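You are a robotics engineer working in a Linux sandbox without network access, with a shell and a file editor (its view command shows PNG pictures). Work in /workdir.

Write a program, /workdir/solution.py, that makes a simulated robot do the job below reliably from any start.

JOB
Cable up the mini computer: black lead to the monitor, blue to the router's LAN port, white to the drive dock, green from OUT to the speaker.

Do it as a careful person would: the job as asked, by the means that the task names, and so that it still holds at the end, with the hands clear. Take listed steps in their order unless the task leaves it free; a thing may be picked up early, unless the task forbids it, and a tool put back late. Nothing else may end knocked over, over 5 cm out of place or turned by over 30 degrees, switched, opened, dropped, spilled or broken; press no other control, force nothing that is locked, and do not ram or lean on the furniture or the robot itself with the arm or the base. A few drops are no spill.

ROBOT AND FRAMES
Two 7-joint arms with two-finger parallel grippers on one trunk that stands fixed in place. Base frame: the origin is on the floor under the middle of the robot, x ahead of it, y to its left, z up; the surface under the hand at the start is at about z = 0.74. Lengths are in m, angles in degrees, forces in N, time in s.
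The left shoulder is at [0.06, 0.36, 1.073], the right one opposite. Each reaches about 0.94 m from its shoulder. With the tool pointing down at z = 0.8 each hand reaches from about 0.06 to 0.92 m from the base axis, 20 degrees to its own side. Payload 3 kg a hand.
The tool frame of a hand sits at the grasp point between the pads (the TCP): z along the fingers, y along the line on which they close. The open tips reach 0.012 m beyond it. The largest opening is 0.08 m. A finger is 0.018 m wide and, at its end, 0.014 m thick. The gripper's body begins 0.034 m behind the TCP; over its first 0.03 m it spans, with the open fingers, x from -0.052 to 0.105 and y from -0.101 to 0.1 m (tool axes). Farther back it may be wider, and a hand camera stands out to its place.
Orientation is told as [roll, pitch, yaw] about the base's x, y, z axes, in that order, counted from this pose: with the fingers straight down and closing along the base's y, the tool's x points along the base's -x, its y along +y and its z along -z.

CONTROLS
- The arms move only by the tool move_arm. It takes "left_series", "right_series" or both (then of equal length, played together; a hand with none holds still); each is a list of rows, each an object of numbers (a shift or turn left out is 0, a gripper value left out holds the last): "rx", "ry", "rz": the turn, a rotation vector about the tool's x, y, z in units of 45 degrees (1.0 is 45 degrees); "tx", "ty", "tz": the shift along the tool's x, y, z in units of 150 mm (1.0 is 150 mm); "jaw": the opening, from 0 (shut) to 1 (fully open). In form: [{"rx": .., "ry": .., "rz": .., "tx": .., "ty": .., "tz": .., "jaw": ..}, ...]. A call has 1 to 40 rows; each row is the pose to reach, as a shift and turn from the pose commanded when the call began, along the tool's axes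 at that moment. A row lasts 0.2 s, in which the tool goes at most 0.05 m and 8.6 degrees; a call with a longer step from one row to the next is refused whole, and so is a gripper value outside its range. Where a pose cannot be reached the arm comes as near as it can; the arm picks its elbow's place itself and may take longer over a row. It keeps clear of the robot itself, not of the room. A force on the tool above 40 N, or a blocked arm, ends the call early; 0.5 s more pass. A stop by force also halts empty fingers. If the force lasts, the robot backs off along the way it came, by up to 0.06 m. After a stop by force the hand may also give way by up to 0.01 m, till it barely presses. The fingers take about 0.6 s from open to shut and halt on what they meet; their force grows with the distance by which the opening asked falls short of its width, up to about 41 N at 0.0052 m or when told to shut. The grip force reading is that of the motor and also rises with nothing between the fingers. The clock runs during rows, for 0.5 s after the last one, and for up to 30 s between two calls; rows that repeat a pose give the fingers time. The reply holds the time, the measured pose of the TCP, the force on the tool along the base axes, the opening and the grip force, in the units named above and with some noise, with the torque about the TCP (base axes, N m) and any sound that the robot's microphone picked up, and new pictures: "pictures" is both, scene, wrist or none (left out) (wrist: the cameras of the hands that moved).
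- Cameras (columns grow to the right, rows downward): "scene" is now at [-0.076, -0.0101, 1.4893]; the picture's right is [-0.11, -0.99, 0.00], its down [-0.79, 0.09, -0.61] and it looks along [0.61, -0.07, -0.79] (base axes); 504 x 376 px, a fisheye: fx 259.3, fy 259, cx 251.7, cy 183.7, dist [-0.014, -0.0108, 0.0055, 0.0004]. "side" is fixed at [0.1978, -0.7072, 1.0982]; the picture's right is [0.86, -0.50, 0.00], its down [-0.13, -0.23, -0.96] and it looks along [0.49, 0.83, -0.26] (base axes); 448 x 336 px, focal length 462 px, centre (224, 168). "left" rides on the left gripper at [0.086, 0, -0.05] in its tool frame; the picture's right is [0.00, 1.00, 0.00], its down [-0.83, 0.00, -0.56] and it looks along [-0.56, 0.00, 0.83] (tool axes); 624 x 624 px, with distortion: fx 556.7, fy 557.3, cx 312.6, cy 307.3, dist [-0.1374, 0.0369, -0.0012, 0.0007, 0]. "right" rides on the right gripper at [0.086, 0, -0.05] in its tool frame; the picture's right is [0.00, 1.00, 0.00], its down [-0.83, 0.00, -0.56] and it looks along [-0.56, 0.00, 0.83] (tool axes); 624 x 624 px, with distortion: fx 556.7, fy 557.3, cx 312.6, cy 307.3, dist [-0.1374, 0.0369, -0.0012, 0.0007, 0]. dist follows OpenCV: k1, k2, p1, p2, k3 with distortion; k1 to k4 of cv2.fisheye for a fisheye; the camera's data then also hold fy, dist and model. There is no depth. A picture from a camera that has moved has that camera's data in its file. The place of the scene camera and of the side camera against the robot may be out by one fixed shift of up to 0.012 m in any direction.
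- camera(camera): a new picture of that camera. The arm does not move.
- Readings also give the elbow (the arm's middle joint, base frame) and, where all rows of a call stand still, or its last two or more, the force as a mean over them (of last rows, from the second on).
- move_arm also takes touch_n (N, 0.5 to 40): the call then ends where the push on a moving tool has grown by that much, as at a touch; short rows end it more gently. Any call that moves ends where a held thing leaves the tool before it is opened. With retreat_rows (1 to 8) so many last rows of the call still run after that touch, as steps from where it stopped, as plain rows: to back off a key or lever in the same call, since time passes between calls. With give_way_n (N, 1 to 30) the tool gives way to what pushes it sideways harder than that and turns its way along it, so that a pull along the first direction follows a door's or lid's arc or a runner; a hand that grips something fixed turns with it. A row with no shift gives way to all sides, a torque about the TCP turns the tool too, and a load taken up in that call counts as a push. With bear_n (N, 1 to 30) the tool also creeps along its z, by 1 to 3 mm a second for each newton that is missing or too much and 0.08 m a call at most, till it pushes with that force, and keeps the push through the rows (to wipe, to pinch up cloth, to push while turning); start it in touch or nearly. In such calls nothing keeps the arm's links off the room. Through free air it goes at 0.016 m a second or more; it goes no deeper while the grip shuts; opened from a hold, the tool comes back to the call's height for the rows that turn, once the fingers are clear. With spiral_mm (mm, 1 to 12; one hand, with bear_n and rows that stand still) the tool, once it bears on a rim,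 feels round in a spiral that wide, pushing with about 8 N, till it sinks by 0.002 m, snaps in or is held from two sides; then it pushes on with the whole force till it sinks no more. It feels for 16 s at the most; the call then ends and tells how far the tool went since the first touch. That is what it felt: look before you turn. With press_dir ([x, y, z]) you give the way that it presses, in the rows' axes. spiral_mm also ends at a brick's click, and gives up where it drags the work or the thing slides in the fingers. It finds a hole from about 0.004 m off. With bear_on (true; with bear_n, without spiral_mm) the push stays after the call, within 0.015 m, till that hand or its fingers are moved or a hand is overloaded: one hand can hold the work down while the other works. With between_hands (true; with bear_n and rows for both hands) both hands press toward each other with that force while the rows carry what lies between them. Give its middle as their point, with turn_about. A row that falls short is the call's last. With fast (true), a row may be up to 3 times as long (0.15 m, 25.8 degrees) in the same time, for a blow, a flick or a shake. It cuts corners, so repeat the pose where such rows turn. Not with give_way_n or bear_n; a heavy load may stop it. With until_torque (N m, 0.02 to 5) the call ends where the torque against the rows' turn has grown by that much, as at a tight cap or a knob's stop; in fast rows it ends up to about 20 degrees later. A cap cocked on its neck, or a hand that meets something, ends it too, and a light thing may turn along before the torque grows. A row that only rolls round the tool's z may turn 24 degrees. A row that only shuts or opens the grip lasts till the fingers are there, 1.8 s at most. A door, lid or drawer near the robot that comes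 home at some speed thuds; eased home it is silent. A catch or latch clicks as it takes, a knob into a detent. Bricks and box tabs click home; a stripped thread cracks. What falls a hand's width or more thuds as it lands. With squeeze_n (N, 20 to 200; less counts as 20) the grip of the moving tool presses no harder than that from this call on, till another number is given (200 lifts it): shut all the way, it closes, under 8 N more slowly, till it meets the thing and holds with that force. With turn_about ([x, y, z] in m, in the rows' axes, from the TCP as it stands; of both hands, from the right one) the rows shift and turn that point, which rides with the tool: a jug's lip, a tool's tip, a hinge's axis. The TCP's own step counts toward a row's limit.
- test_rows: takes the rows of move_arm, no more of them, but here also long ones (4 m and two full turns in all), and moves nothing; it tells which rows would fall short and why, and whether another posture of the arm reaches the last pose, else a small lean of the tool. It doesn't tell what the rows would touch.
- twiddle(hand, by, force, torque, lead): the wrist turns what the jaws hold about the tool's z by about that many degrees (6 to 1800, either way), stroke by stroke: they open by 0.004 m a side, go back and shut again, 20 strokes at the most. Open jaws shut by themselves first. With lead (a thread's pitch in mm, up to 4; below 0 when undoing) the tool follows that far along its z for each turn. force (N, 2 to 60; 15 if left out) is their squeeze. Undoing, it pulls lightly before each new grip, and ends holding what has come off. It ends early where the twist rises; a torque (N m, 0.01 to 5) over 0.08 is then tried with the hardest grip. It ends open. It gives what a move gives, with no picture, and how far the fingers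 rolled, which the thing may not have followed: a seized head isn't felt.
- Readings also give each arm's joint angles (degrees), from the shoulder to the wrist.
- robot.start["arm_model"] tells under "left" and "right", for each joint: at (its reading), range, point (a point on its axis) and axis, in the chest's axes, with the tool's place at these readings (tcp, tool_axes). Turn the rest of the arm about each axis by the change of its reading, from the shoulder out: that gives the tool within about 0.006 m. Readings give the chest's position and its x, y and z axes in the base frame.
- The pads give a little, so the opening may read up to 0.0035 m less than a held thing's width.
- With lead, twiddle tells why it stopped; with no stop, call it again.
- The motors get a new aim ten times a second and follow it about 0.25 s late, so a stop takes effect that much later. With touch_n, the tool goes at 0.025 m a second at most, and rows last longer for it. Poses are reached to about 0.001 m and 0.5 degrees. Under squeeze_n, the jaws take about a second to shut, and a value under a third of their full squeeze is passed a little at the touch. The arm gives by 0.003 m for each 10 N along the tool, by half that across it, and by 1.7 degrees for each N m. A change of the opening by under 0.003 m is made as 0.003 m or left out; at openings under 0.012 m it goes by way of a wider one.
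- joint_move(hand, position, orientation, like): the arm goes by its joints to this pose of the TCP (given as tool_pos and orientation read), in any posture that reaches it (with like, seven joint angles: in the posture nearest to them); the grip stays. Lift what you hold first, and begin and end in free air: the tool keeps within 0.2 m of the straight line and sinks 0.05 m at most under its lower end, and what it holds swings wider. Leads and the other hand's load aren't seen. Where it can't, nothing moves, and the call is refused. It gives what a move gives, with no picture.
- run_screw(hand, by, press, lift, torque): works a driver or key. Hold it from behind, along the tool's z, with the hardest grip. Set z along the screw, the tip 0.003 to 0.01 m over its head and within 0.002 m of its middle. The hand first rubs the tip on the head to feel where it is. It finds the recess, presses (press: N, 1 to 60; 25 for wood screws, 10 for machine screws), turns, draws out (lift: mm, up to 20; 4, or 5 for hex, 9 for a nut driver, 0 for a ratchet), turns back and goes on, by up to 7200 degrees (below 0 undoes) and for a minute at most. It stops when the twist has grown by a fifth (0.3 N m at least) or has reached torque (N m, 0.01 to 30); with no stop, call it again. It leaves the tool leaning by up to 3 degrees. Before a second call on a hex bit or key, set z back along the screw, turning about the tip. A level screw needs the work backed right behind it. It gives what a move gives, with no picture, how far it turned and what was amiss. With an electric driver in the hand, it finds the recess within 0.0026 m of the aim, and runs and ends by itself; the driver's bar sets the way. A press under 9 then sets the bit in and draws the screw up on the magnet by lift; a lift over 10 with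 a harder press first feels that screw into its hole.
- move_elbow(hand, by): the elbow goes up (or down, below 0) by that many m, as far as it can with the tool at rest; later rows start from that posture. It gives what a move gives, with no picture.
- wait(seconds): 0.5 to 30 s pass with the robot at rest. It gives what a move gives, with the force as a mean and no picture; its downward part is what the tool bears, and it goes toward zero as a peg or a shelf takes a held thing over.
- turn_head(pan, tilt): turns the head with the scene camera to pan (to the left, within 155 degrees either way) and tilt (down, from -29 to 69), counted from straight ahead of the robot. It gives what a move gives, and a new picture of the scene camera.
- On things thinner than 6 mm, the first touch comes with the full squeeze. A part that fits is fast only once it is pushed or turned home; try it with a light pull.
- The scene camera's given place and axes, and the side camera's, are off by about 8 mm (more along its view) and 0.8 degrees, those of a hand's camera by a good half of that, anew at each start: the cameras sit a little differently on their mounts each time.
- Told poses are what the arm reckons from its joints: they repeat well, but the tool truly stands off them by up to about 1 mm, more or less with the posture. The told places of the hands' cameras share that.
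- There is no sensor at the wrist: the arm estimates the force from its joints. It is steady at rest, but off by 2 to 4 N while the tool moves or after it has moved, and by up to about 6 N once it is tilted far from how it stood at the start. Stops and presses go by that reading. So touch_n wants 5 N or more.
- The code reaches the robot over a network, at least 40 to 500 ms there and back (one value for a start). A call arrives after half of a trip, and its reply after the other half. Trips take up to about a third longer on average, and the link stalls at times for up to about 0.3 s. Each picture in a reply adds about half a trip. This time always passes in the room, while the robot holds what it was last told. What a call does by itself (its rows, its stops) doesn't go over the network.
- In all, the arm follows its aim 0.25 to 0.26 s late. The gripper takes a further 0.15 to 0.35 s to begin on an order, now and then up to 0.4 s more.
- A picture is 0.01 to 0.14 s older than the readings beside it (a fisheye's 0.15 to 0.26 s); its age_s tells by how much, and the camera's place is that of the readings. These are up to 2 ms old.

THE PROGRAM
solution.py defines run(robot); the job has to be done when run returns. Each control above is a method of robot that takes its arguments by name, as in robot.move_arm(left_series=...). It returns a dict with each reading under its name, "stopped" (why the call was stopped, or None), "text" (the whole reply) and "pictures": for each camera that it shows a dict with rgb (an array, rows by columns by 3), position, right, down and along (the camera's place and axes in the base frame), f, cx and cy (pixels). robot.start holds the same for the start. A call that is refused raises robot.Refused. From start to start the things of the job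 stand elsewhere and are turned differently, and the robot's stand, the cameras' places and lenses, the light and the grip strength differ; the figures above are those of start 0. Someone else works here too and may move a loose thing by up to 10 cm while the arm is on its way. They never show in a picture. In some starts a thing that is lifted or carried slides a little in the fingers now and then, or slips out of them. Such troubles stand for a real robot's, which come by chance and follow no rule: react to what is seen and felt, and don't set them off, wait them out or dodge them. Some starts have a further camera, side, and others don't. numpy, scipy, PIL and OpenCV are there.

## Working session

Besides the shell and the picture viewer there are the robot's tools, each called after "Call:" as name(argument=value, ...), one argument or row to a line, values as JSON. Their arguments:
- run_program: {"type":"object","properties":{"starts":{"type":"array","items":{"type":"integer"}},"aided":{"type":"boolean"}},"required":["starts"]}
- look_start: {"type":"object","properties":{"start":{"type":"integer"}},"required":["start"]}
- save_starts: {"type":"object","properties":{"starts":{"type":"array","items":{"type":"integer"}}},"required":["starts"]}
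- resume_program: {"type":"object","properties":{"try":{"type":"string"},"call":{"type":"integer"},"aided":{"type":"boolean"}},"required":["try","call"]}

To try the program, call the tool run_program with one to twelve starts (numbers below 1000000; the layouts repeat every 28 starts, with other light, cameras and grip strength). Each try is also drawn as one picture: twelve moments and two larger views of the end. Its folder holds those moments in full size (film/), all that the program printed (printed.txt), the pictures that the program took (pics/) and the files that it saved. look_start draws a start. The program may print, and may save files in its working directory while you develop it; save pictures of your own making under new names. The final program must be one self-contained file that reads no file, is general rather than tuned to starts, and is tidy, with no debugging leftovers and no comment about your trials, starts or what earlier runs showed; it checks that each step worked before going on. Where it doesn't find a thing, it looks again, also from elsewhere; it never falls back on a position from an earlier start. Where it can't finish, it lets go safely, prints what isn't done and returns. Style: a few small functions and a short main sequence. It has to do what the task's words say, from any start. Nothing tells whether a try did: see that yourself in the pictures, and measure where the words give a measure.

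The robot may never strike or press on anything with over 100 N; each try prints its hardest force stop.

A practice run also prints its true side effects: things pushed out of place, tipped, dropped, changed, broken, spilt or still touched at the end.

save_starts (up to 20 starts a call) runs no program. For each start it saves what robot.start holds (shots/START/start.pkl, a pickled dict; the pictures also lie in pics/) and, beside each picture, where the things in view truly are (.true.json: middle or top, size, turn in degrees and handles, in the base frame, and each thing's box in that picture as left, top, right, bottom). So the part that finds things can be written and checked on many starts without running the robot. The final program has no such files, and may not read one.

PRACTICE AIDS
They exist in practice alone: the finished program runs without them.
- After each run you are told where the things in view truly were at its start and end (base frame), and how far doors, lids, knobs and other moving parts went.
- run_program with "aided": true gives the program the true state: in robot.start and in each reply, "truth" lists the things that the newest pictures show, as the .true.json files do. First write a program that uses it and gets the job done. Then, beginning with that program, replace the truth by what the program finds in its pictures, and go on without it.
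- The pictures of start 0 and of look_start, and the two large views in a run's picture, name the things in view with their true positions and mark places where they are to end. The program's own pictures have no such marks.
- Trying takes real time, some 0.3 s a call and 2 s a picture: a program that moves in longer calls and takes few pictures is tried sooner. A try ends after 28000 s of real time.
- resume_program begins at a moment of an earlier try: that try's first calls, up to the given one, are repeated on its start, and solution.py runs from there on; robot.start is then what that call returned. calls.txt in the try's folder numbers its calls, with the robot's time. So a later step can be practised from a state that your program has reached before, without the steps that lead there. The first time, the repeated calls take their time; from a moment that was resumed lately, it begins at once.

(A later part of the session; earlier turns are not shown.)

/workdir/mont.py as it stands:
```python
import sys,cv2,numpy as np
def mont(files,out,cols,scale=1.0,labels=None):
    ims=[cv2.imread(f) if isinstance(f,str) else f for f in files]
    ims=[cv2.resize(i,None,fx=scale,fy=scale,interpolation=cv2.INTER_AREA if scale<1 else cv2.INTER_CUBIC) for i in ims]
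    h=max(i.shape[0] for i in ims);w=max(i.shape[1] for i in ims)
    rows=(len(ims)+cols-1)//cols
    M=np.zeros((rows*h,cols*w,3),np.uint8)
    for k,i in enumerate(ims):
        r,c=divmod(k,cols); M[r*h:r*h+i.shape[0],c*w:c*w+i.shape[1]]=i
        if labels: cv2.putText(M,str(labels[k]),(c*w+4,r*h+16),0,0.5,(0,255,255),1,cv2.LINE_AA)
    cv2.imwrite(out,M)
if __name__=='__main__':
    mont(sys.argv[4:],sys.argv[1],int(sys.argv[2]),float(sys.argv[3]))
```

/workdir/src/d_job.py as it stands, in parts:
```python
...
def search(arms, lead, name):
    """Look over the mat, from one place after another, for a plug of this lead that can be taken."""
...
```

View /workdir/runs/013_start3/film.png

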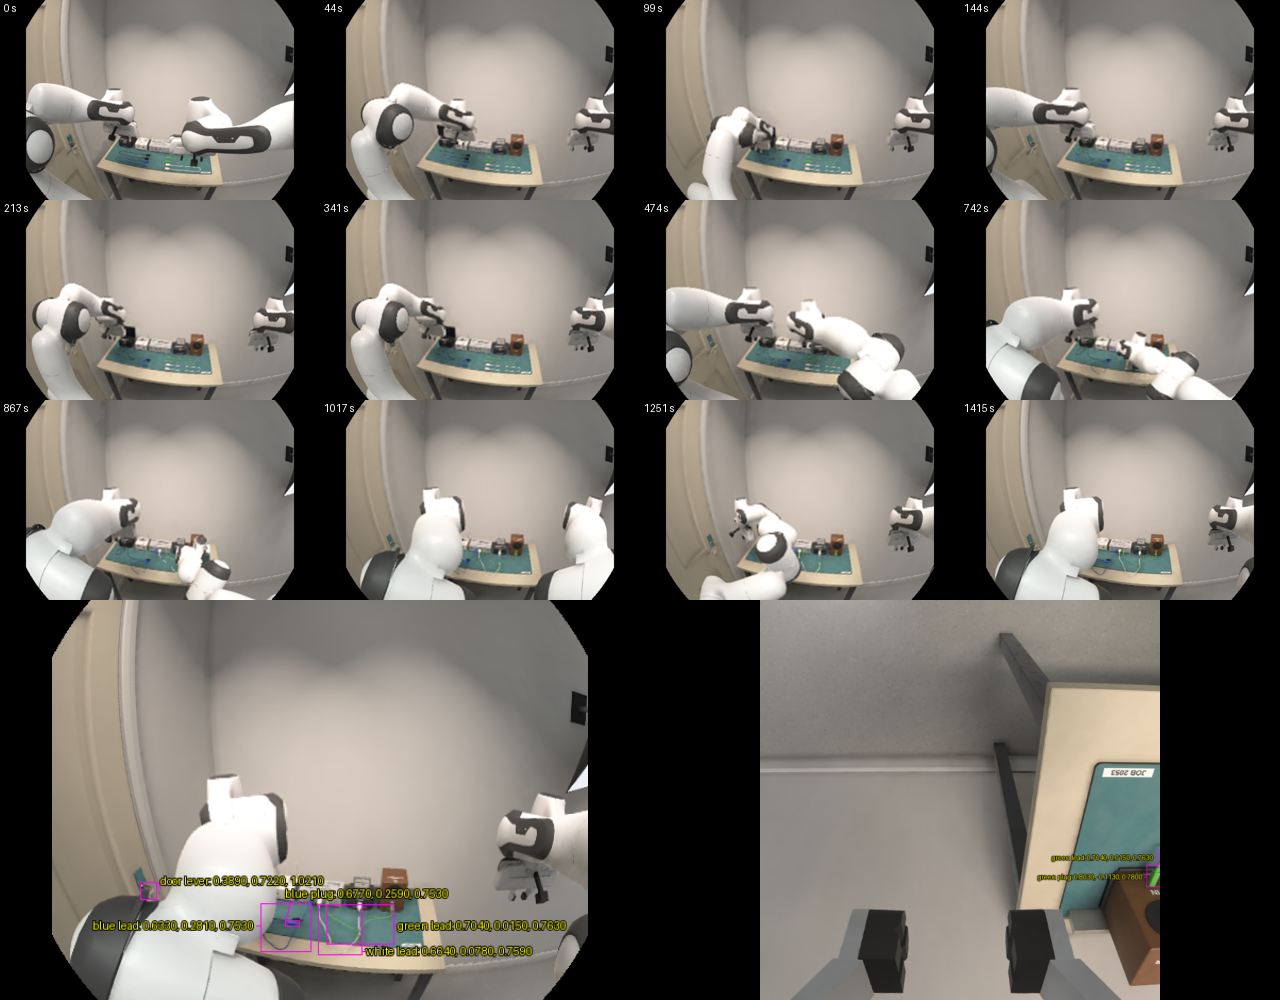

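```bash
cd /workdir && R=runs/013_start3; ls $R/pics | head -50 | tr '\n' ' '; python3 mont.py v/a.png 3 0.75 $R/pics/032_left.png $R/pics/046_left.png $R/pics/048_left.png $R/pics/050_left.png $R/pics/062_left.png $R/pics/077_left.png; sed -n 36,100p $R/log.txt | cut -c1-200
```

```text
000_left.json 000_left.png 000_right.json 000_right.png 000_scene.json 000_scene.png 000_side.json 000_side.png 003_right.json 003_right.png 006_right.json 006_right.png 008_right.json 008_right.png 010_right.json 010_right.png 013_right.json 013_right.png 015_right.json 015_right.png 017_right.json 017_right.png 021_left.json 021_left.png 024_left.json 024_left.png 026_left.json 026_left.png 028_left.json 028_left.png 031_left.json 031_left.png 033_left.json 033_left.png 035_left.json 035_left.png 038_left.json 038_left.png 041_left.json 041_left.png 043_left.json 043_left.png 056_left.json 056_left.png 059_left.json 059_left.png 061_left.json 061_left.png 070_left.json 070_left.png    #38 t=56 l 5 (-59.9 85.5 17.9 | 12.1 0.2 -89.8) F [-1.7 -0.6  0.6] gap 25.9 7   j [ -7  15  98 -62]
   #39 t=58 l 3 (-59.9 85.6 17.9 | 12.2 -0.3 -89.8) F [-1.5 -0.9 -0.7] gap 20.0    j [ -8  16  98 -62]
  = choose_spot (-90.0 25.0 6.0 | 0.0 0.0 0.0)
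   #40 t=60 l 6 (-117.3 85.9 47.3 | 12.2 -0.4 -89.8) F [ 0.8  0.4 -0.9] gap 20.0    j [ -9  16 113 -59]
> lay_down left
   #41 t=64 l 14 (-106.0 22.2 45.6 | 12.2 -0.0 -0.6) F [ 1.4  0.2 -1.1] gap 20.0    j [20 -5 96 25]
   #42 t=65 l 6 (-104.9 23.5 18.9 | 11.8 -0.6 0.4) F [-0.2  0.3 -2.3] gap 20.0 7   j [20 -5 96 26]
   #43 t=68 l 3 (-104.9 23.7 18.7 | 11.8 -0.6 0.3) F [-0.6  0.6 -2.2] gap 24.4    j [20 -5 96 26]
   #44 t=69 l 5 (-124.9 22.9 69.0 | 11.8 -0.6 0.3) F [1.8 0.7 0.3] gap 24.4    j [ 21  -5 103  26]
   #45 t=72 l 9 (-205.0 81.4 250.7 | 0.2 5.0 -0.1) F [ 0.  -0.8  0. ] gap 30.3    j [ 12  -2 118   9]
  survey #46 [('black', -108.1, 16.7, -65), ('black', -103.9, 77.1, -61), ('blue', -176.5, 86.0, -89), ('blue', -133.4, 85.0, -83), ('white', -176.4, -86.5, 90), ('white', -134.4, -86.4, 90), ('green'
  = choose_grasp left firm cost 1.8 (-110.2 21.2 15.4 | 0.0 -15.0 -64.9) open 28.0 strain 0.79
  = choose_grasp left loose cost 40.7 (-105.7 87.3 23.5 | -12.2 -9.8 -59.2) open 29.0 strain 0.84
   #47 t=77 l 13 (-112.7 30.7 129.2 | 0.4 10.1 -64.7) F [-0.4 -0.7 -1.3] gap 30.3    j [ 11   4  97 -42]
  survey #48 [('black', -107.8, 14.8, -61), ('black', -102.8, 77.5, -63), ('blue', -175.9, 86.2, -91), ('blue', -133.5, 85.6, -86), ('white', -175.9, -87.2, 90), ('white', -175.8, -83.4, 90), ('green'
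  = choose_grasp left firm cost 1.8 (-110.2 19.1 15.3 | 0.0 -15.0 -60.7) open 28.0 strain 0.79
> take left black
   #49 t=81 l 6 (-110.2 19.3 45.8 | -0.3 -15.0 -60.9) F [-1.  -0.8 -1.8] gap 27.4    j [ -3  16 108 -56]
  fit last #50 change (0.7 0.0 -1.5 | -0.0 10.3 -0.6) score 0.92
   #51 t=82 l 3 (-110.0 18.9 29.1 | 0.0 -15.0 -60.5) F [ 0.8 -1.7 -2.2] gap 27.4    j [ -2  16 108 -56]
   #52 t=84 l 5 (-110.4 19.1 15.0 | 0.0 -15.0 -60.6) F [ 1.1 -0.8 -1.4] gap 27.4 7   j [ -2  15 107 -56]
   #53 t=85 l 3 (-110.4 19.1 15.2 | 0.0 -15.0 -60.9) F [ 1.1 -1.  -1.4] gap 19.2    j [ -2  15 107 -56]
   #54 t=87 l 4 (-117.7 18.6 44.5 | 0.0 -15.0 -60.9) F [ 0.   0.  -1.6] gap 19.2    j [ -3  16 110 -56]
> insert left monitor
   #55 t=92 l 25 (-105.5 312.4 57.5 | 0.1 -15.2 0.0) F [-0.1  0.7  0.5] gap 19.2    j [ -8  -4 112 -26]
OFFSET (0, 0.0025, 0)
   #56 t=94 l 3 (-84.6 342.6 77.5 | -0.3 -28.3 0.1) F [-0.3  0.2 -1.1] gap 19.2    j [-22  11 112 -38]
   #58 t=95 l 4 (-84.7 281.9 77.5 | -0.1 -27.6 -0.1) F [ 0.8  0.4 -0.8] gap 19.2    j [-13   7 115 -32]
  = see_socket ('monitor', '(1.4 0.2 -0.1 | 0.0 0.0 0.0)')
   #60 t=97 l 4 (-104.5 314.7 51.7 | 0.2 -15.5 0.3) F [ 2.  0. -1.] gap 19.2    j [ -7  -4 111 -27]
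   #61 t=99 l 6 (-117.1 315.1 51.4 | 0.1 15.1 -0.1) F [-0.1 -1.7 -0.9] gap 19.2    j [ -1 -13  88 -16]
  fit hand #62 change (-4.5 0.4 -2.3 | 0.2 9.5 -0.1) score 0.41
   #63 t=102 l 10 (-40.0 313.6 42.1 | -0.9 -24.6 0.5) F [-2.  -0.3 -1.9] gap 19.2    j [-11   2 100 -32]
   #64 t=102 l 2 (-32.2 314.9 43.1 | -0.3 -25.0 0.3) F [-1.8  0.6 -0.1] gap 19.2    j [-10   1  98 -32]
   #65 t=104 l 2 (-28.1 314.4 42.2 | -0.4 -24.5 -0.1) F [-3.3  1.1  0.4] gap 19.2    j [-10   0  97 -31]
   #66 t=106 l 18 (-27.3 313.6 42.2 | -0.5 -24.4 0.1) F [-4.6 -0.7  0.4] gap 19.2 28 TOUCH  j [ -9   0  97 -31]
  = is_fast (False, '(-11.5 -0.7 -0.6 | -0.1 0.3 -0.2)')
   #67 t=112 l 3 (-18.2 312.0 40.6 | 0.0 -23.6 0.0) F [-3.5  0.2  1. ] gap 19.2  stopped in row 3 (left hand): it sank and bears again, or is held from two sides; the commanded pose is now the measure
   #68 t=113 l 3 (-18.7 311.7 40.8 | 0.0 -23.6 -0.1) F [ 6.3  0.8 -2.5] gap 19.2 15   j [ -8  -2  94 -29]
   #69 t=114 l 2 (-18.7 311.6 40.8 | 0.0 -23.6 0.0) F [0.2 0.6 1.2] gap 19.2    j [ -8  -2  94 -29]
  = is_fast (True, '(-3.0 -2.6 -2.3 | 0.3 1.1 -0.1)')
   #70 t=116 l 3 (-19.2 311.8 39.7 | 0.0 -23.6 0.0) F [ 0.6  0.9 -1.2] gap 23.3    j [ -8  -2  94 -29]
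   #71 t=117 l 5 (-39.5 312.1 89.7 | 0.0 -23.6 0.0) F [-0.5  0.1 -0.8] gap 23.3    j [ -8  -2 102 -29]
   #72 t=120 l 9 (-43.3 313.3 182.1 | -0.1 10.3 0.1) F [ 1.2  0.7 -1.1] gap 23.3    j [ -2 -12  68 -14]
  fit seat #73 change (4.4 -0.2 0.5 | -0.2 -1.3 -0.5) score 0.51
  fit seat #73 change (11.4 -0.2 0.5 | -0.1 -1.4 -0.4) score 0.49
   #74 t=122 l 7 (-64.2 292.7 175.9 | -0.1 -0.2 24.6) F [-0.1  1.6  1. ] gap 23.3    j [  4 -16  91   8]
  fit seat #75 change (7.0 0.2 -0.5 | 0.5 1.0 0.2) score 0.39
  fit seat #75 change (7.9 -0.4 -0.3 | 0.4 0.3 -1.1) score 0.59
  = see_seated (0.9 -0.4 -0.3 | 0.4 0.3 -1.1)
> connect black computer VIDEO
   #76 t=125 l 11 (-203.8 81.4 249.9 | 0.1 5.1 0.3) F [ 0.7 -2.  -1.2] gap 30.3    j [ 18  -9 118   8]
  survey #77 [('blue', -176.5, 85.9, -89), ('blue', -133.4, 85.3, -84), ('white', -176.5, -86.3, 90), ('white', -134.5, -86.3, 90), ('green', -100.5, -86.4, 90), ('green', -58.6, -86.4, 90)]
   #78 t=129 l 9 (-204.7 282.0 250.1 | 0.0 5.1 0.1) F [ 0.4 -1.7  0. ] gap 30.3    j [  6 -17 118 -12]
  survey #79 []
   #80 t=131 l 9 (-331.2 156.8 352.9 | 0.1 0.0 0.1) F [ 0.7 -0.7 -1.1] gap 30.3    j [ 14 -10 139   7]
   #81 t=137 r 19 (-201.6 -80.8 254.7 | 0.0 5.0 0.0) F [1.3 1.  0. ] gap 30.3    j [30 13 75 42]
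  survey #82 [('blue', -176.3, 87.0, -89), ('blue', -133.1, 86.4, -84), ('white', -176.4, -84.9, 89), ('white', -134.3, -84.8, 89), ('green', -100.5, -85.1, 90), ('green', -58.4, -85.4, 89)]
   #83 t=140 r 9 (-201.2 -281.5 254.5 | 0.1 5.0 0.0) F [ 1.4 -0.  -0.3] gap 30.3    j [ 16  10 106  26]
  survey #84 [('green', -100.6, -84.4, -90), ('green', -58.5, -84.8, -91)]
   #85 t=144 r 14 (-331.9 -601.9 354.1 | -0.2 0.3 -0.1) F [ 1.3  0.6 -1.3] gap 30.3    j [ -1  -7 138  -6]
   #86 t=147 l 8 (-230.6 128.4 250.8 | -0.1 4.8 -30.4) F [ 1.1  0.1 -0.7] gap 30.3    j [ 18 -13 126 -24]
  survey #87 [('blue', -176.7, 86.0, -89), ('blue', -133.7, 85.2, -84), ('white', -176.8, -87.0, 90), ('white', -134.9, -87.0, 90), ('green', -101.0, -86.7, 90)]
   #88 t=150 l 9 (-231.6 329.7 250.7 | 0.2 5.0 -29.9) F [ 0.4 -0.6 -0.6] gap 30.3    j [  6 -22 122 -45]
  survey #89 [('blue', -176.8, 86.6, -89), ('blue', -133.9, 85.8, -85), ('green', -58.9, -86.9, 90)][ WARN:0@0.014] global loadsave.cpp:275 findDecoder imread_('runs/013_start3/pics/032_left.png'): can't open/read file: check file path/integrity
[ WARN:0@0.014] global loadsave.cpp:275 findDecoder imread_('runs/013_start3/pics/046_left.png'): can't open/read file: check file path/integrity
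[ WARN:0@0.014] global loadsave.cpp:275 findDecoder imread_('runs/013_start3/pics/048_left.png'): can't open/read file: check file path/integrity
[ WARN:0@0.014] global loadsave.cpp:275 findDecoder imread_('runs/013_start3/pics/050_left.png'): can't open/read file: check file path/integrity
[ WARN:0@0.014] global loadsave.cpp:275 findDecoder imread_('runs/013_start3/pics/062_left.png'): can't open/read file: check file path/integrity
[ WARN:0@0.014] global loadsave.cpp:275 findDecoder imread_('runs/013_start3/pics/077_left.png'): can't open/read file: check file path/integrity
Traceback (most recent call last):
  File "/workdir/mont.py", line 13, in <module>
    mont(sys.argv[4:],sys.argv[1],int(sys.argv[2]),float(sys.argv[3]))
    ~~~~^^^^^^^^^^^^^^^^^^^^^^^^^^^^^^^^^^^^^^^^^^^^^^^^^^^^^^^^^^^^^^
  File "/workdir/mont.py", line 4, in mont
    ims=[cv2.resize(i,None,fx=scale,fy=scale,interpolation=cv2.INTER_AREA if scale<1 else cv2.INTER_CUBIC) for i in ims]
         ~~~~~~~~~~^^^^^^^^^^^^^^^^^^^^^^^^^^^^^^^^^^^^^^^^^^^^^^^^^^^^^^^^^^^^^^^^^^^^^^^^^^^^^^^^^^^^^^^
cv2.error: OpenCV(4.12.0) /io/opencv/modules/imgproc/src/resize.cpp:4208: error: (-215:Assertion failed) !ssize.empty() in function 'resize'
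```

View /workdir/v/a.png

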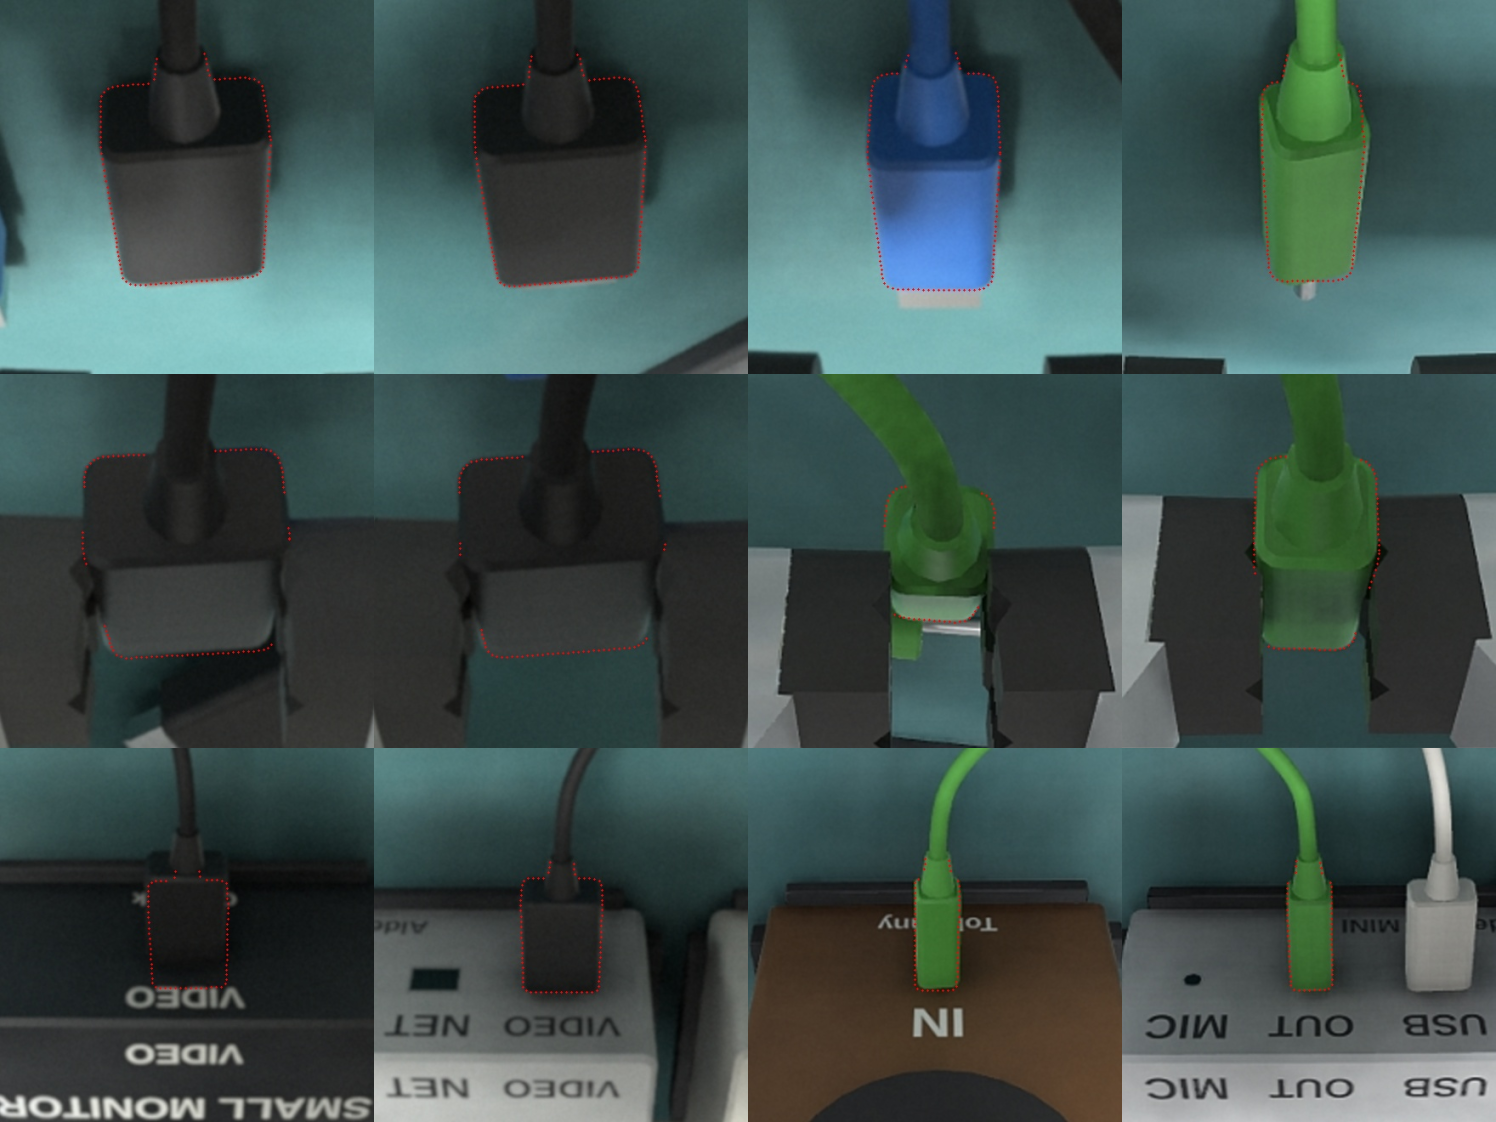

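```bash
cd /workdir && R=runs/013_start3; head -20 $R/calls.txt | cut -c1-150; cat > pic.py <<'E'
import sys,os,glob,re
def picfile(run,n):
    """picture file of camera call n (my numbering)"""
    calls=[l for l in open(f'{run}/calls.txt') if re.match(r'\s*\d+',l)]
    cams=[i+1 for i,l in enumerate(calls) if re.search(r'\bcamera\b|turn_head',l)]
    fs=sorted((f for f in glob.glob(f'{run}/pics/*.png') if not os.path.basename(f).startswith('000')),key=lambda f:int(os.path.basename(f).split('_')[0]))
    return fs[cams.index(n)]
if __name__=='__main__':
    print(*[picfile(sys.argv[1],int(n)) for n in sys.argv[2:]])
E
python3 mont.py v/a.png 3 0.8 $(python3 pic.py $R 32 46 48 50 62 77)
```

```text
1 1.9 s move_arm
2 4.3 s move_arm
3 4.4 s camera
4 7.6 s move_arm
5 7.7 s camera
6 9.2 s move_arm
7 9.3 s camera
8 11.4 s move_arm
9 11.6 s camera
10 13.7 s move_arm
11 13.8 s camera
12 16.0 s move_arm
13 16.1 s camera
14 18.2 s move_arm
15 18.3 s camera
16 24.0 s move_arm
17 26.0 s move_arm
18 26.1 s camera
19 29.3 s move_arm
20 29.4 s camera
```

View /workdir/v/a.png

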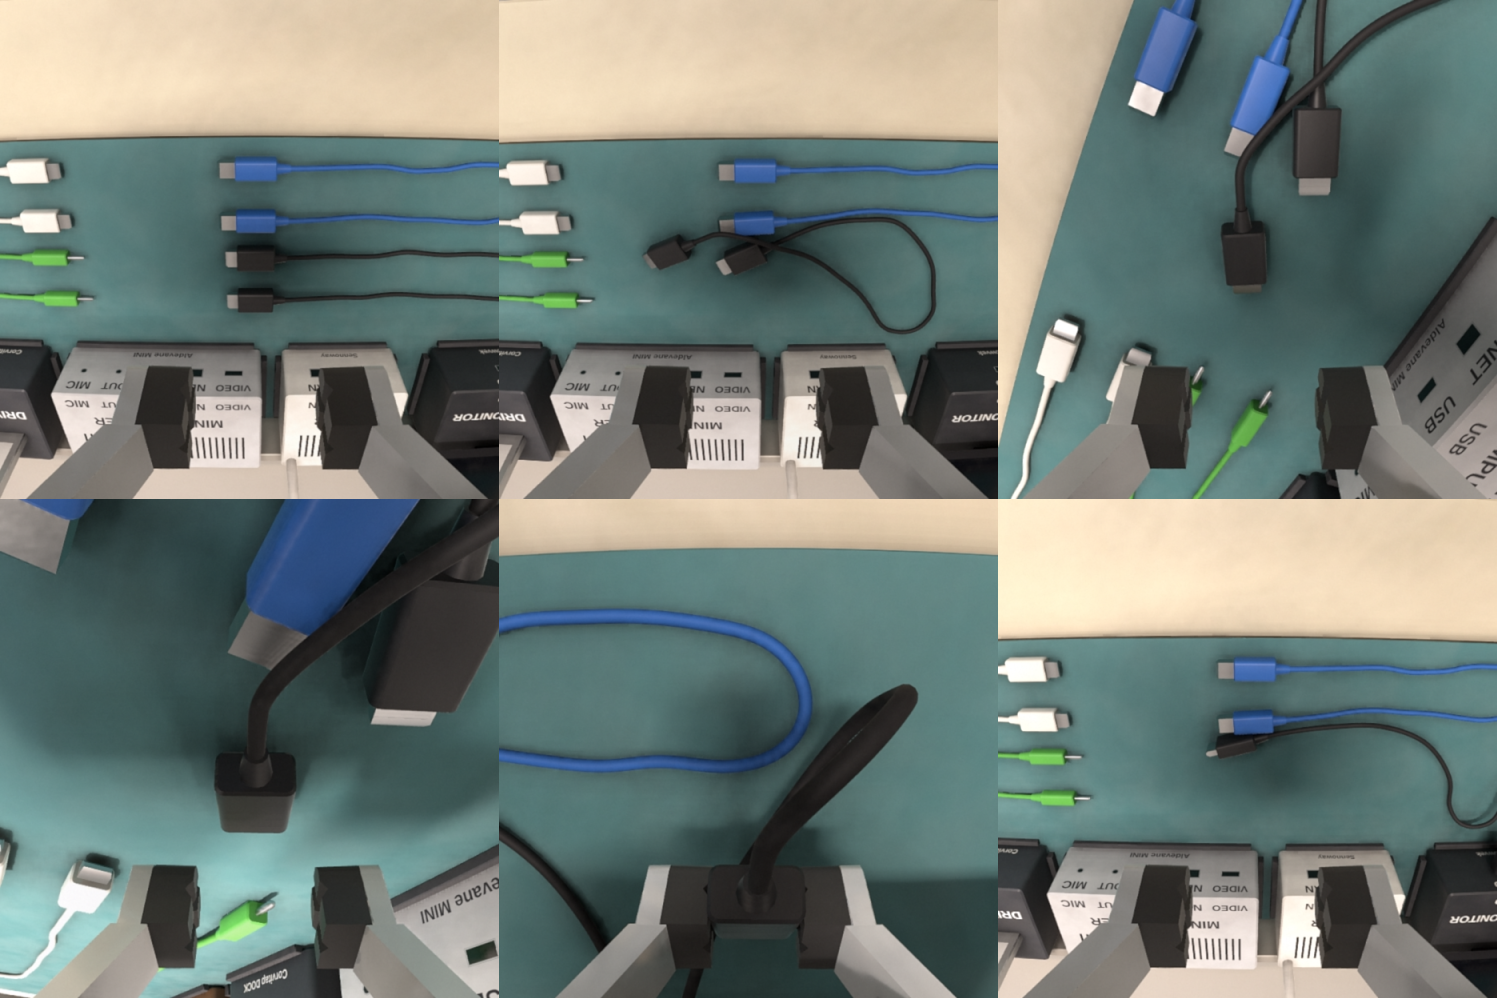

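```bash
cd /workdir && R=runs/013_start13; grep END runs/013_*/log.txt; grep -v "^   #" $R/log.txt | cut -c1-170 | grep -v "> recover\|find_board\|> calib" | head -150
```

```text
runs/013_start13/log.txt:END real 1858 s
runs/013_start3/log.txt:END real 2150 s
  = adjust_camera ('(6.4 1.8 -4.0 | 0.0 0.0 -0.2)', '(0.7 11.7 -0.5 | 0.0 0.0 0.5)', '(778.1 167.6 745.5 | 0.0 0.0 -6.0)', 35)
  = adjust_camera ('(1.3 2.6 -1.7 | 0.0 -0.1 -0.2)', '(3.1 2.2 -1.2 | 0.0 0.0 -0.1)', '(779.3 165.9 744.8 | 0.0 0.0 -6.1)', 41)
> connect black monitor
  survey #32 [('black', -100.8, 85.2, -88), ('black', -58.6, 85.0, -88), ('blue', -176.9, 86.6, -89), ('blue', -134.7, 86.6, -89), ('white', -176.9, -85.6, 90), ('white',
  = choose_grasp left firm cost 27.6 (-101.5 87.7 17.2 | 4.1 -15.0 -89.4) open 25.3 strain 0.78
  = choose_grasp left loose cost 20.1 (-60.9 84.9 18.7 | 12.0 0.0 -88.5) open 29.0 strain 0.80
  survey #34 [('black', -100.2, 85.8, -90), ('black', -57.9, 85.8, -89), ('blue', -176.3, 86.3, -91), ('blue', -134.4, 86.9, -91), ('white', -134.5, -88.0, 89), ('white',
  = choose_grasp left firm cost 14.5 (-101.0 91.4 17.4 | 5.2 -14.9 -91.3) open 23.4 strain 0.78
> take left black
  fit last #36 change (2.4 0.6 -1.1 | -0.1 -0.7 -0.2) score 0.97
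> insert left monitor
OFFSET (0, 0.0025, 0)
  = see_socket ('monitor', '(2.1 -0.1 -0.4 | 0.0 0.0 0.0)')
  fit hand #48 change (0.4 0.5 -0.1 | 0.2 0.0 0.4) score 0.85
  = is_fast (False, '(-9.4 0.4 -0.8 | -0.1 0.5 0.2)')
  = is_fast (True, '(-0.1 -2.3 0.4 | -0.2 1.8 0.6)')
  fit seat #59 change (5.3 0.2 0.5 | 0.0 -1.5 1.0) score 0.55
  fit seat #59 change (12.3 0.2 0.6 | 0.1 -1.6 1.0) score 0.55
  = see_seated (5.3 0.2 0.6 | 0.1 -1.6 1.0)
> connect black computer VIDEO
  survey #61 [('black', -62.3, 92.1, -69), ('blue', -176.7, 86.6, -89), ('blue', -135.1, 86.5, -89), ('white', -177.0, -85.5, 90), ('white', -135.0, -85.5, 90), ('green',
  = choose_grasp left loose cost 19.9 (-64.4 91.3 18.6 | 12.0 0.0 -69.2) open 29.0 strain 0.80
  survey #63 [('black', -61.9, 92.8, -70), ('blue', -134.7, 86.4, -91), ('white', -134.5, -82.5, 89)]
  = choose_grasp left loose cost 19.9 (-64.1 92.1 18.4 | 12.0 0.0 -70.5) open 29.0 strain 0.80
> take left black
  fit last #65 change (2.3 0.6 -1.0 | 0.3 -1.7 -0.1) score 0.99
  = choose_spot (-90.0 18.7 6.0 | 0.0 0.0 0.0)
> lay_down left
  survey #75 [('black', -109.9, 25.5, -57), ('blue', -177.0, 86.4, -88), ('blue', -135.3, 82.3, -89), ('white', -177.0, -85.4, 89), ('white', -135.0, -85.4, 90), ('green'
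  = choose_grasp left firm cost 1.5 (-112.6 29.7 15.4 | 0.0 -15.0 -57.0) open 28.0 strain 0.75
  survey #77 [('black', -109.5, 24.0, -54), ('blue', -176.8, 87.0, -90), ('blue', -134.6, 81.9, -89), ('white', -176.7, -86.8, 90), ('white', -176.5, -80.9, -90), ('green
  = choose_grasp left firm cost 1.5 (-112.5 28.0 15.3 | 0.0 -15.0 -54.1) open 28.0 strain 0.75
> take left black
  fit last #79 change (2.2 0.1 -2.3 | 0.0 9.1 -0.4) score 0.75
> insert left computer VIDEO
OFFSET (0, 0, 0.0012)
  = see_socket ('computer VIDEO', '(0.9 0.0 -0.3 | 0.0 0.0 0.0)')
  fit hand #91 change (-3.8 0.3 1.5 | 0.5 -0.1 -0.1) score 0.22
!! insert #91 the black plug sits askew in the fingers
  survey #97 [('black', -122.9, 37.5, -66), ('blue', -176.9, 86.7, -88), ('blue', -135.1, 82.2, -89), ('white', -177.1, -85.4, 89), ('white', -135.1, -85.4, 90), ('green'
  = choose_grasp left firm cost 1.5 (-125.0 42.0 15.4 | 0.0 -15.0 -65.8) open 28.0 strain 0.74
  survey #99 [('black', -122.6, 35.5, -61), ('blue', -176.6, 87.4, -90), ('blue', -134.2, 82.0, -90), ('white', -176.5, -86.5, 90), ('white', -176.4, -80.4, -90), ('green
  = choose_grasp left firm cost 1.5 (-125.0 39.9 15.3 | 0.0 -15.0 -61.5) open 28.0 strain 0.73
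> take left black
  fit last #101 change (0.1 -0.1 -0.9 | -0.1 6.2 -0.6) score 0.69
> insert left computer VIDEO
OFFSET (0, 0, 0.0025)
  = see_socket ('computer VIDEO', '(0.8 -0.1 -0.1 | 0.0 0.0 0.0)')
  fit hand #113 change (-3.3 0.1 -1.5 | 0.3 8.4 -0.0) score 0.39
!! insert #113 the black plug sits askew in the fingers
  survey #119 [('black', -106.7, 61.6, -35), ('blue', -176.8, 86.5, -89), ('blue', -134.6, 82.4, -89), ('blue', -134.6, 82.4, -89), ('white', -176.8, -85.6, 90), ('white'
  = choose_grasp left firm cost 2.9 (-108.4 62.8 15.4 | 0.0 -15.0 -34.5) open 25.0 strain 0.74
  survey #121 [('black', -104.4, 59.3, -31), ('blue', -176.7, 87.3, -89), ('blue', -134.6, 81.6, -90), ('blue', -134.6, 83.1, -90), ('white', -134.7, -86.9, 89), ('green'
  = choose_grasp left firm cost 1.6 (-108.7 61.8 15.3 | 0.0 -15.0 -31.2) open 28.0 strain 0.73
> take left black
  fit last #123 change (-1.0 -0.4 -0.0 | -0.0 2.7 -0.6) score 0.52
> insert left computer VIDEO
OFFSET (0, 0, -0.0012)
  = see_socket ('computer VIDEO', '(-0.1 -0.0 0.2 | 0.0 0.0 0.0)')
  fit hand #135 change (-4.9 0.2 0.0 | -0.5 3.6 -0.1) score 0.39
!! insert #135 the black plug sits askew in the fingers
  survey #141 [('black', -119.6, 43.0, -58), ('blue', -176.9, 86.5, -88), ('blue', -135.1, 82.4, -90), ('white', -176.9, -85.7, 90), ('white', -134.8, -85.6, 90), ('green
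  = choose_grasp left firm cost 1.5 (-122.2 47.2 15.4 | 0.0 -15.0 -57.6) open 28.0 strain 0.73
  survey #143 [('black', -117.9, 39.6, -53), ('blue', -176.3, 87.2, -89), ('blue', -134.3, 82.1, -90), ('white', -176.4, -86.2, 90), ('white', -176.3, -80.8, -90), ('gree
  = choose_grasp left firm cost 1.5 (-120.9 43.6 15.3 | 0.0 -15.0 -53.1) open 28.0 strain 0.73
> take left black
  fit last #145 change (-0.0 -0.2 -0.7 | -0.0 4.8 -0.6) score 0.67
> insert left computer VIDEO
OFFSET (0, -0.0018, -0.0018)
  = see_socket ('computer VIDEO', '(0.6 -0.1 -0.0 | 0.0 0.0 0.0)')
  fit hand #157 change (-3.6 0.2 -0.8 | 0.5 4.9 -0.0) score 0.37
!! insert #157 the black plug sits askew in the fingers
  survey #163 [('black', -111.1, 62.0, -41), ('blue', -176.9, 86.1, -89), ('blue', -134.8, 82.5, -90), ('blue', -134.8, 82.5, -90), ('white', -176.8, -86.1, 90), ('white'
  = choose_grasp left firm cost 7.9 (-112.6 63.3 15.4 | 0.0 -15.0 -40.5) open 28.0 strain 0.73
  survey #165 [('black', -108.3, 58.9, -36), ('blue', -176.3, 86.7, -89), ('blue', -134.3, 81.1, -90), ('blue', -134.2, 83.0, -91), ('white', -134.2, -87.2, 90), ('green'
  = choose_grasp left firm cost 2.9 (-109.9 60.1 15.3 | -0.0 -15.0 -36.3) open 28.0 strain 0.73
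> take left black
  fit last #167 change (-0.7 -0.0 0.3 | -0.2 3.5 0.2) score 0.50
> insert left computer VIDEO
OFFSET (0, 0.001, 0.001)
  = see_socket ('computer VIDEO', '(0.8 0.2 -0.3 | 0.0 0.0 0.0)')
  fit hand #179 change (-3.0 -0.1 -0.4 | -3.3 2.8 -0.1) score 0.34
!! insert #179 the black plug sits askew in the fingers
  survey #185 [('black', -112.7, 65.4, -29), ('blue', -176.9, 86.5, -89), ('blue', -134.7, 82.1, -90), ('white', -176.8, -85.9, 90), ('white', -134.8, -85.7, 90), ('green
  = choose_grasp left firm cost 8.1 (-114.4 66.4 15.4 | 0.0 -15.0 -29.1) open 28.0 strain 0.72
  survey #187 [('black', -113.2, 64.8, -26), ('blue', -176.6, 87.2, -89), ('blue', -134.7, 83.5, -91), ('green', -101.0, -85.3, 90), ('green', -59.0, -84.7, -90)]
  = choose_grasp left firm cost 5.5 (-115.0 65.6 15.3 | 0.0 -15.0 -25.9) open 25.0 strain 0.72
> take left black
  fit last #189 change (2.9 -0.2 0.6 | -0.2 1.7 -0.4) score 0.46
> insert left computer VIDEO
OFFSET (0, 0.002, 0.002)
  = see_socket ('computer VIDEO', '(-0.0 0.2 1.5 | 0.0 0.0 0.0)')
  fit hand #201 change (-1.6 0.3 1.0 | 1.7 1.5 -0.1) score 0.43
  = is_fast (False, '(-12.0 0.4 0.9 | 0.2 0.4 0.3)')
  = is_fast (False, '(-9.7 -2.9 -0.7 | -1.0 1.4 0.5)')
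  fit hand #210 change (0.0 0.0 -0.1 | -0.2 1.0 -0.0) score 0.40
  = is_fast (False, '(-11.7 1.0 1.0 | 0.2 0.4 0.3)')
  = is_fast (False, '(-9.0 -2.0 -0.7 | -0.7 2.1 -0.0)')
  fit hand #219 change (0.1 -0.0 -0.1 | -0.3 -0.1 0.0) score 0.40
!! insert #219 the black plug sits askew in the fingers
  fit seat #225 change (-0.8 5.1 0.1 | -0.2 -0.0 -1.0) score 0.21
  fit seat #225 change (6.2 5.1 0.1 | -0.2 -0.1 -1.0) score 0.21
  fit seat #227 change (-0.8 -3.6 -0.2 | -0.1 0.3 -1.5) score 0.23
  fit seat #227 change (6.1 -3.6 -0.1 | -0.1 0.3 -1.5) score 0.23
  fit seat #229 change (-0.9 -1.3 0.1 | -0.0 -0.4 -0.8) score 0.21
  fit seat #229 change (6.0 -1.4 0.2 | -0.0 -0.6 -0.9) score 0.22
  = see_seated False
  survey #231 [('black', -106.6, 62.9, -35), ('blue', -176.6, 86.3, -88), ('blue', -134.5, 82.6, -90), ('blue', -134.5, 82.6, -90), ('white', -177.2, -86.0, 90), ('white'
  = choose_grasp left firm cost 3.0 (-108.2 64.0 15.4 | 0.0 -15.0 -34.6) open 28.0 strain 0.74
  survey #233 [('black', -104.1, 61.1, -31), ('blue', -176.1, 87.2, -89), ('blue', -134.1, 81.2, -90), ('blue', -134.0, 83.7, -90), ('white', -134.5, -86.9, 89), ('green'
  = choose_grasp left firm cost 1.9 (-108.4 63.7 15.3 | 0.0 -15.0 -31.3) open 28.0 strain 0.73
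> take left black
  fit last #235 change (-0.9 -0.3 0.1 | 0.0 2.4 -0.3) score 0.51
> insert left computer VIDEO
OFFSET (0, 0, -0.002)
  = see_socket ('computer VIDEO', '(0.9 -0.3 0.1 | 0.0 0.0 0.0)')
  fit hand #247 change (-4.9 0.3 -1.1 | 0.2 5.1 -0.1) score 0.38
!! insert #247 the black plug sits askew in the fingers
  fit seat #253 change (-0.2 4.8 -0.0 | -0.2 0.2 -1.4) score 0.20
  fit seat #253 change (6.7 4.8 0.0 | -0.2 0.1 -1.2) score 0.20
  fit seat #255 change (-0.4 -3.5 -0.4 | -0.1 0.9 -1.1) score 0.25
  fit seat #255 change (6.5 -3.6 -0.3 | -0.1 0.7 -1.0) score 0.24
  fit seat #257 change (-0.7 2.7 -0.2 | 0.0 0.2 0.4) score 0.20
  fit seat #257 change (6.1 -1.2 0.2 | -0.2 -0.7 -1.4) score 0.21
  = see_seated False
  survey #259 [('black', -86.5, 52.6, -42), ('blue', -176.2, 86.2, -88), ('blue', -134.2, 82.8, -90), ('white', -176.8, -85.9, 90), ('white', -134.8, -85.9, 90), ('green'
  = choose_grasp left firm cost 1.5 (-90.3 55.9 15.4 | -0.0 -15.0 -41.7) open 28.0 strain 0.77
  survey #261 [('black', -86.2, 52.7, -41), ('blue', -176.2, 87.2, -90), ('blue', -134.1, 84.1, -90), ('white', -134.6, -86.6, 90), ('green', -100.5, -85.0, 90)]
  = choose_grasp left firm cost 1.5 (-90.0 55.9 15.2 | 0.0 -15.0 -40.6) open 28.0 strain 0.77
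> take left black
  fit last #263 change (3.5 -0.0 -1.2 | -0.0 3.8 -0.2) score 0.93
> insert left computer VIDEO
OFFSET (0, 0, 0)
  = see_socket ('computer VIDEO', '(1.1 -0.3 0.1 | 0.0 0.0 0.0)')
  fit hand #275 change (0.5 0.3 0.4 | 0.3 3.6 0.1) score 0.63
  = is_fast (True, '(-0.3 0.0 -0.1 | 0.1 -0.2 0.2)')
> connect blue router LAN
  survey #285 [('blue', -176.4, 86.3, -88), ('blue', -134.4, 82.9, -90), ('white', -176.7, -85.9, 89), ('white', -134.7, -85.7, 90), ('green', -100.7, -85.9, 90), ('green
  = choose_grasp left firm cost 11.8 (-176.5 91.0 15.4 | 0.0 -15.0 -88.1) open 20.0 strain 0.69
  = choose_grasp left firm cost 1.5 (-134.5 87.7 15.4 | 0.0 -15.0 -89.5) open 23.0 strain 0.75
  survey #287 [('blue', -175.2, 86.7, -90), ('blue', -133.5, 83.8, -91), ('white', -176.1, -87.6, 89), ('white', -134.0, -87.5, 89), ('white', -133.9, -83.0, -91), ('gree
  = choose_grasp left firm cost 1.5 (-133.4 88.5 15.4 | 0.0 -15.0 -90.9) open 23.0 strain 0.75
> take left blue
  fit last #289 change (2.1 0.2 -0.4 | -0.1 -0.0 0.1) score 0.97
> insert left router LAN
OFFSET (0, 0, 0)
  = see_socket ('router LAN', '(1.8 -0.1 -0.3 | 0.0 0.0 0.0)')
  fit hand #301 change (0.2 0.3 0.3 | -0.4 0.8 0.0) score 0.75
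  = is_fast (True, '(-2.6 0.2 0.4 | 0.3 0.1 0.2)')
  fit seat #311 change (0.1 0.1 -0.1 | 0.1 0.3 0.2) score 0.99
```

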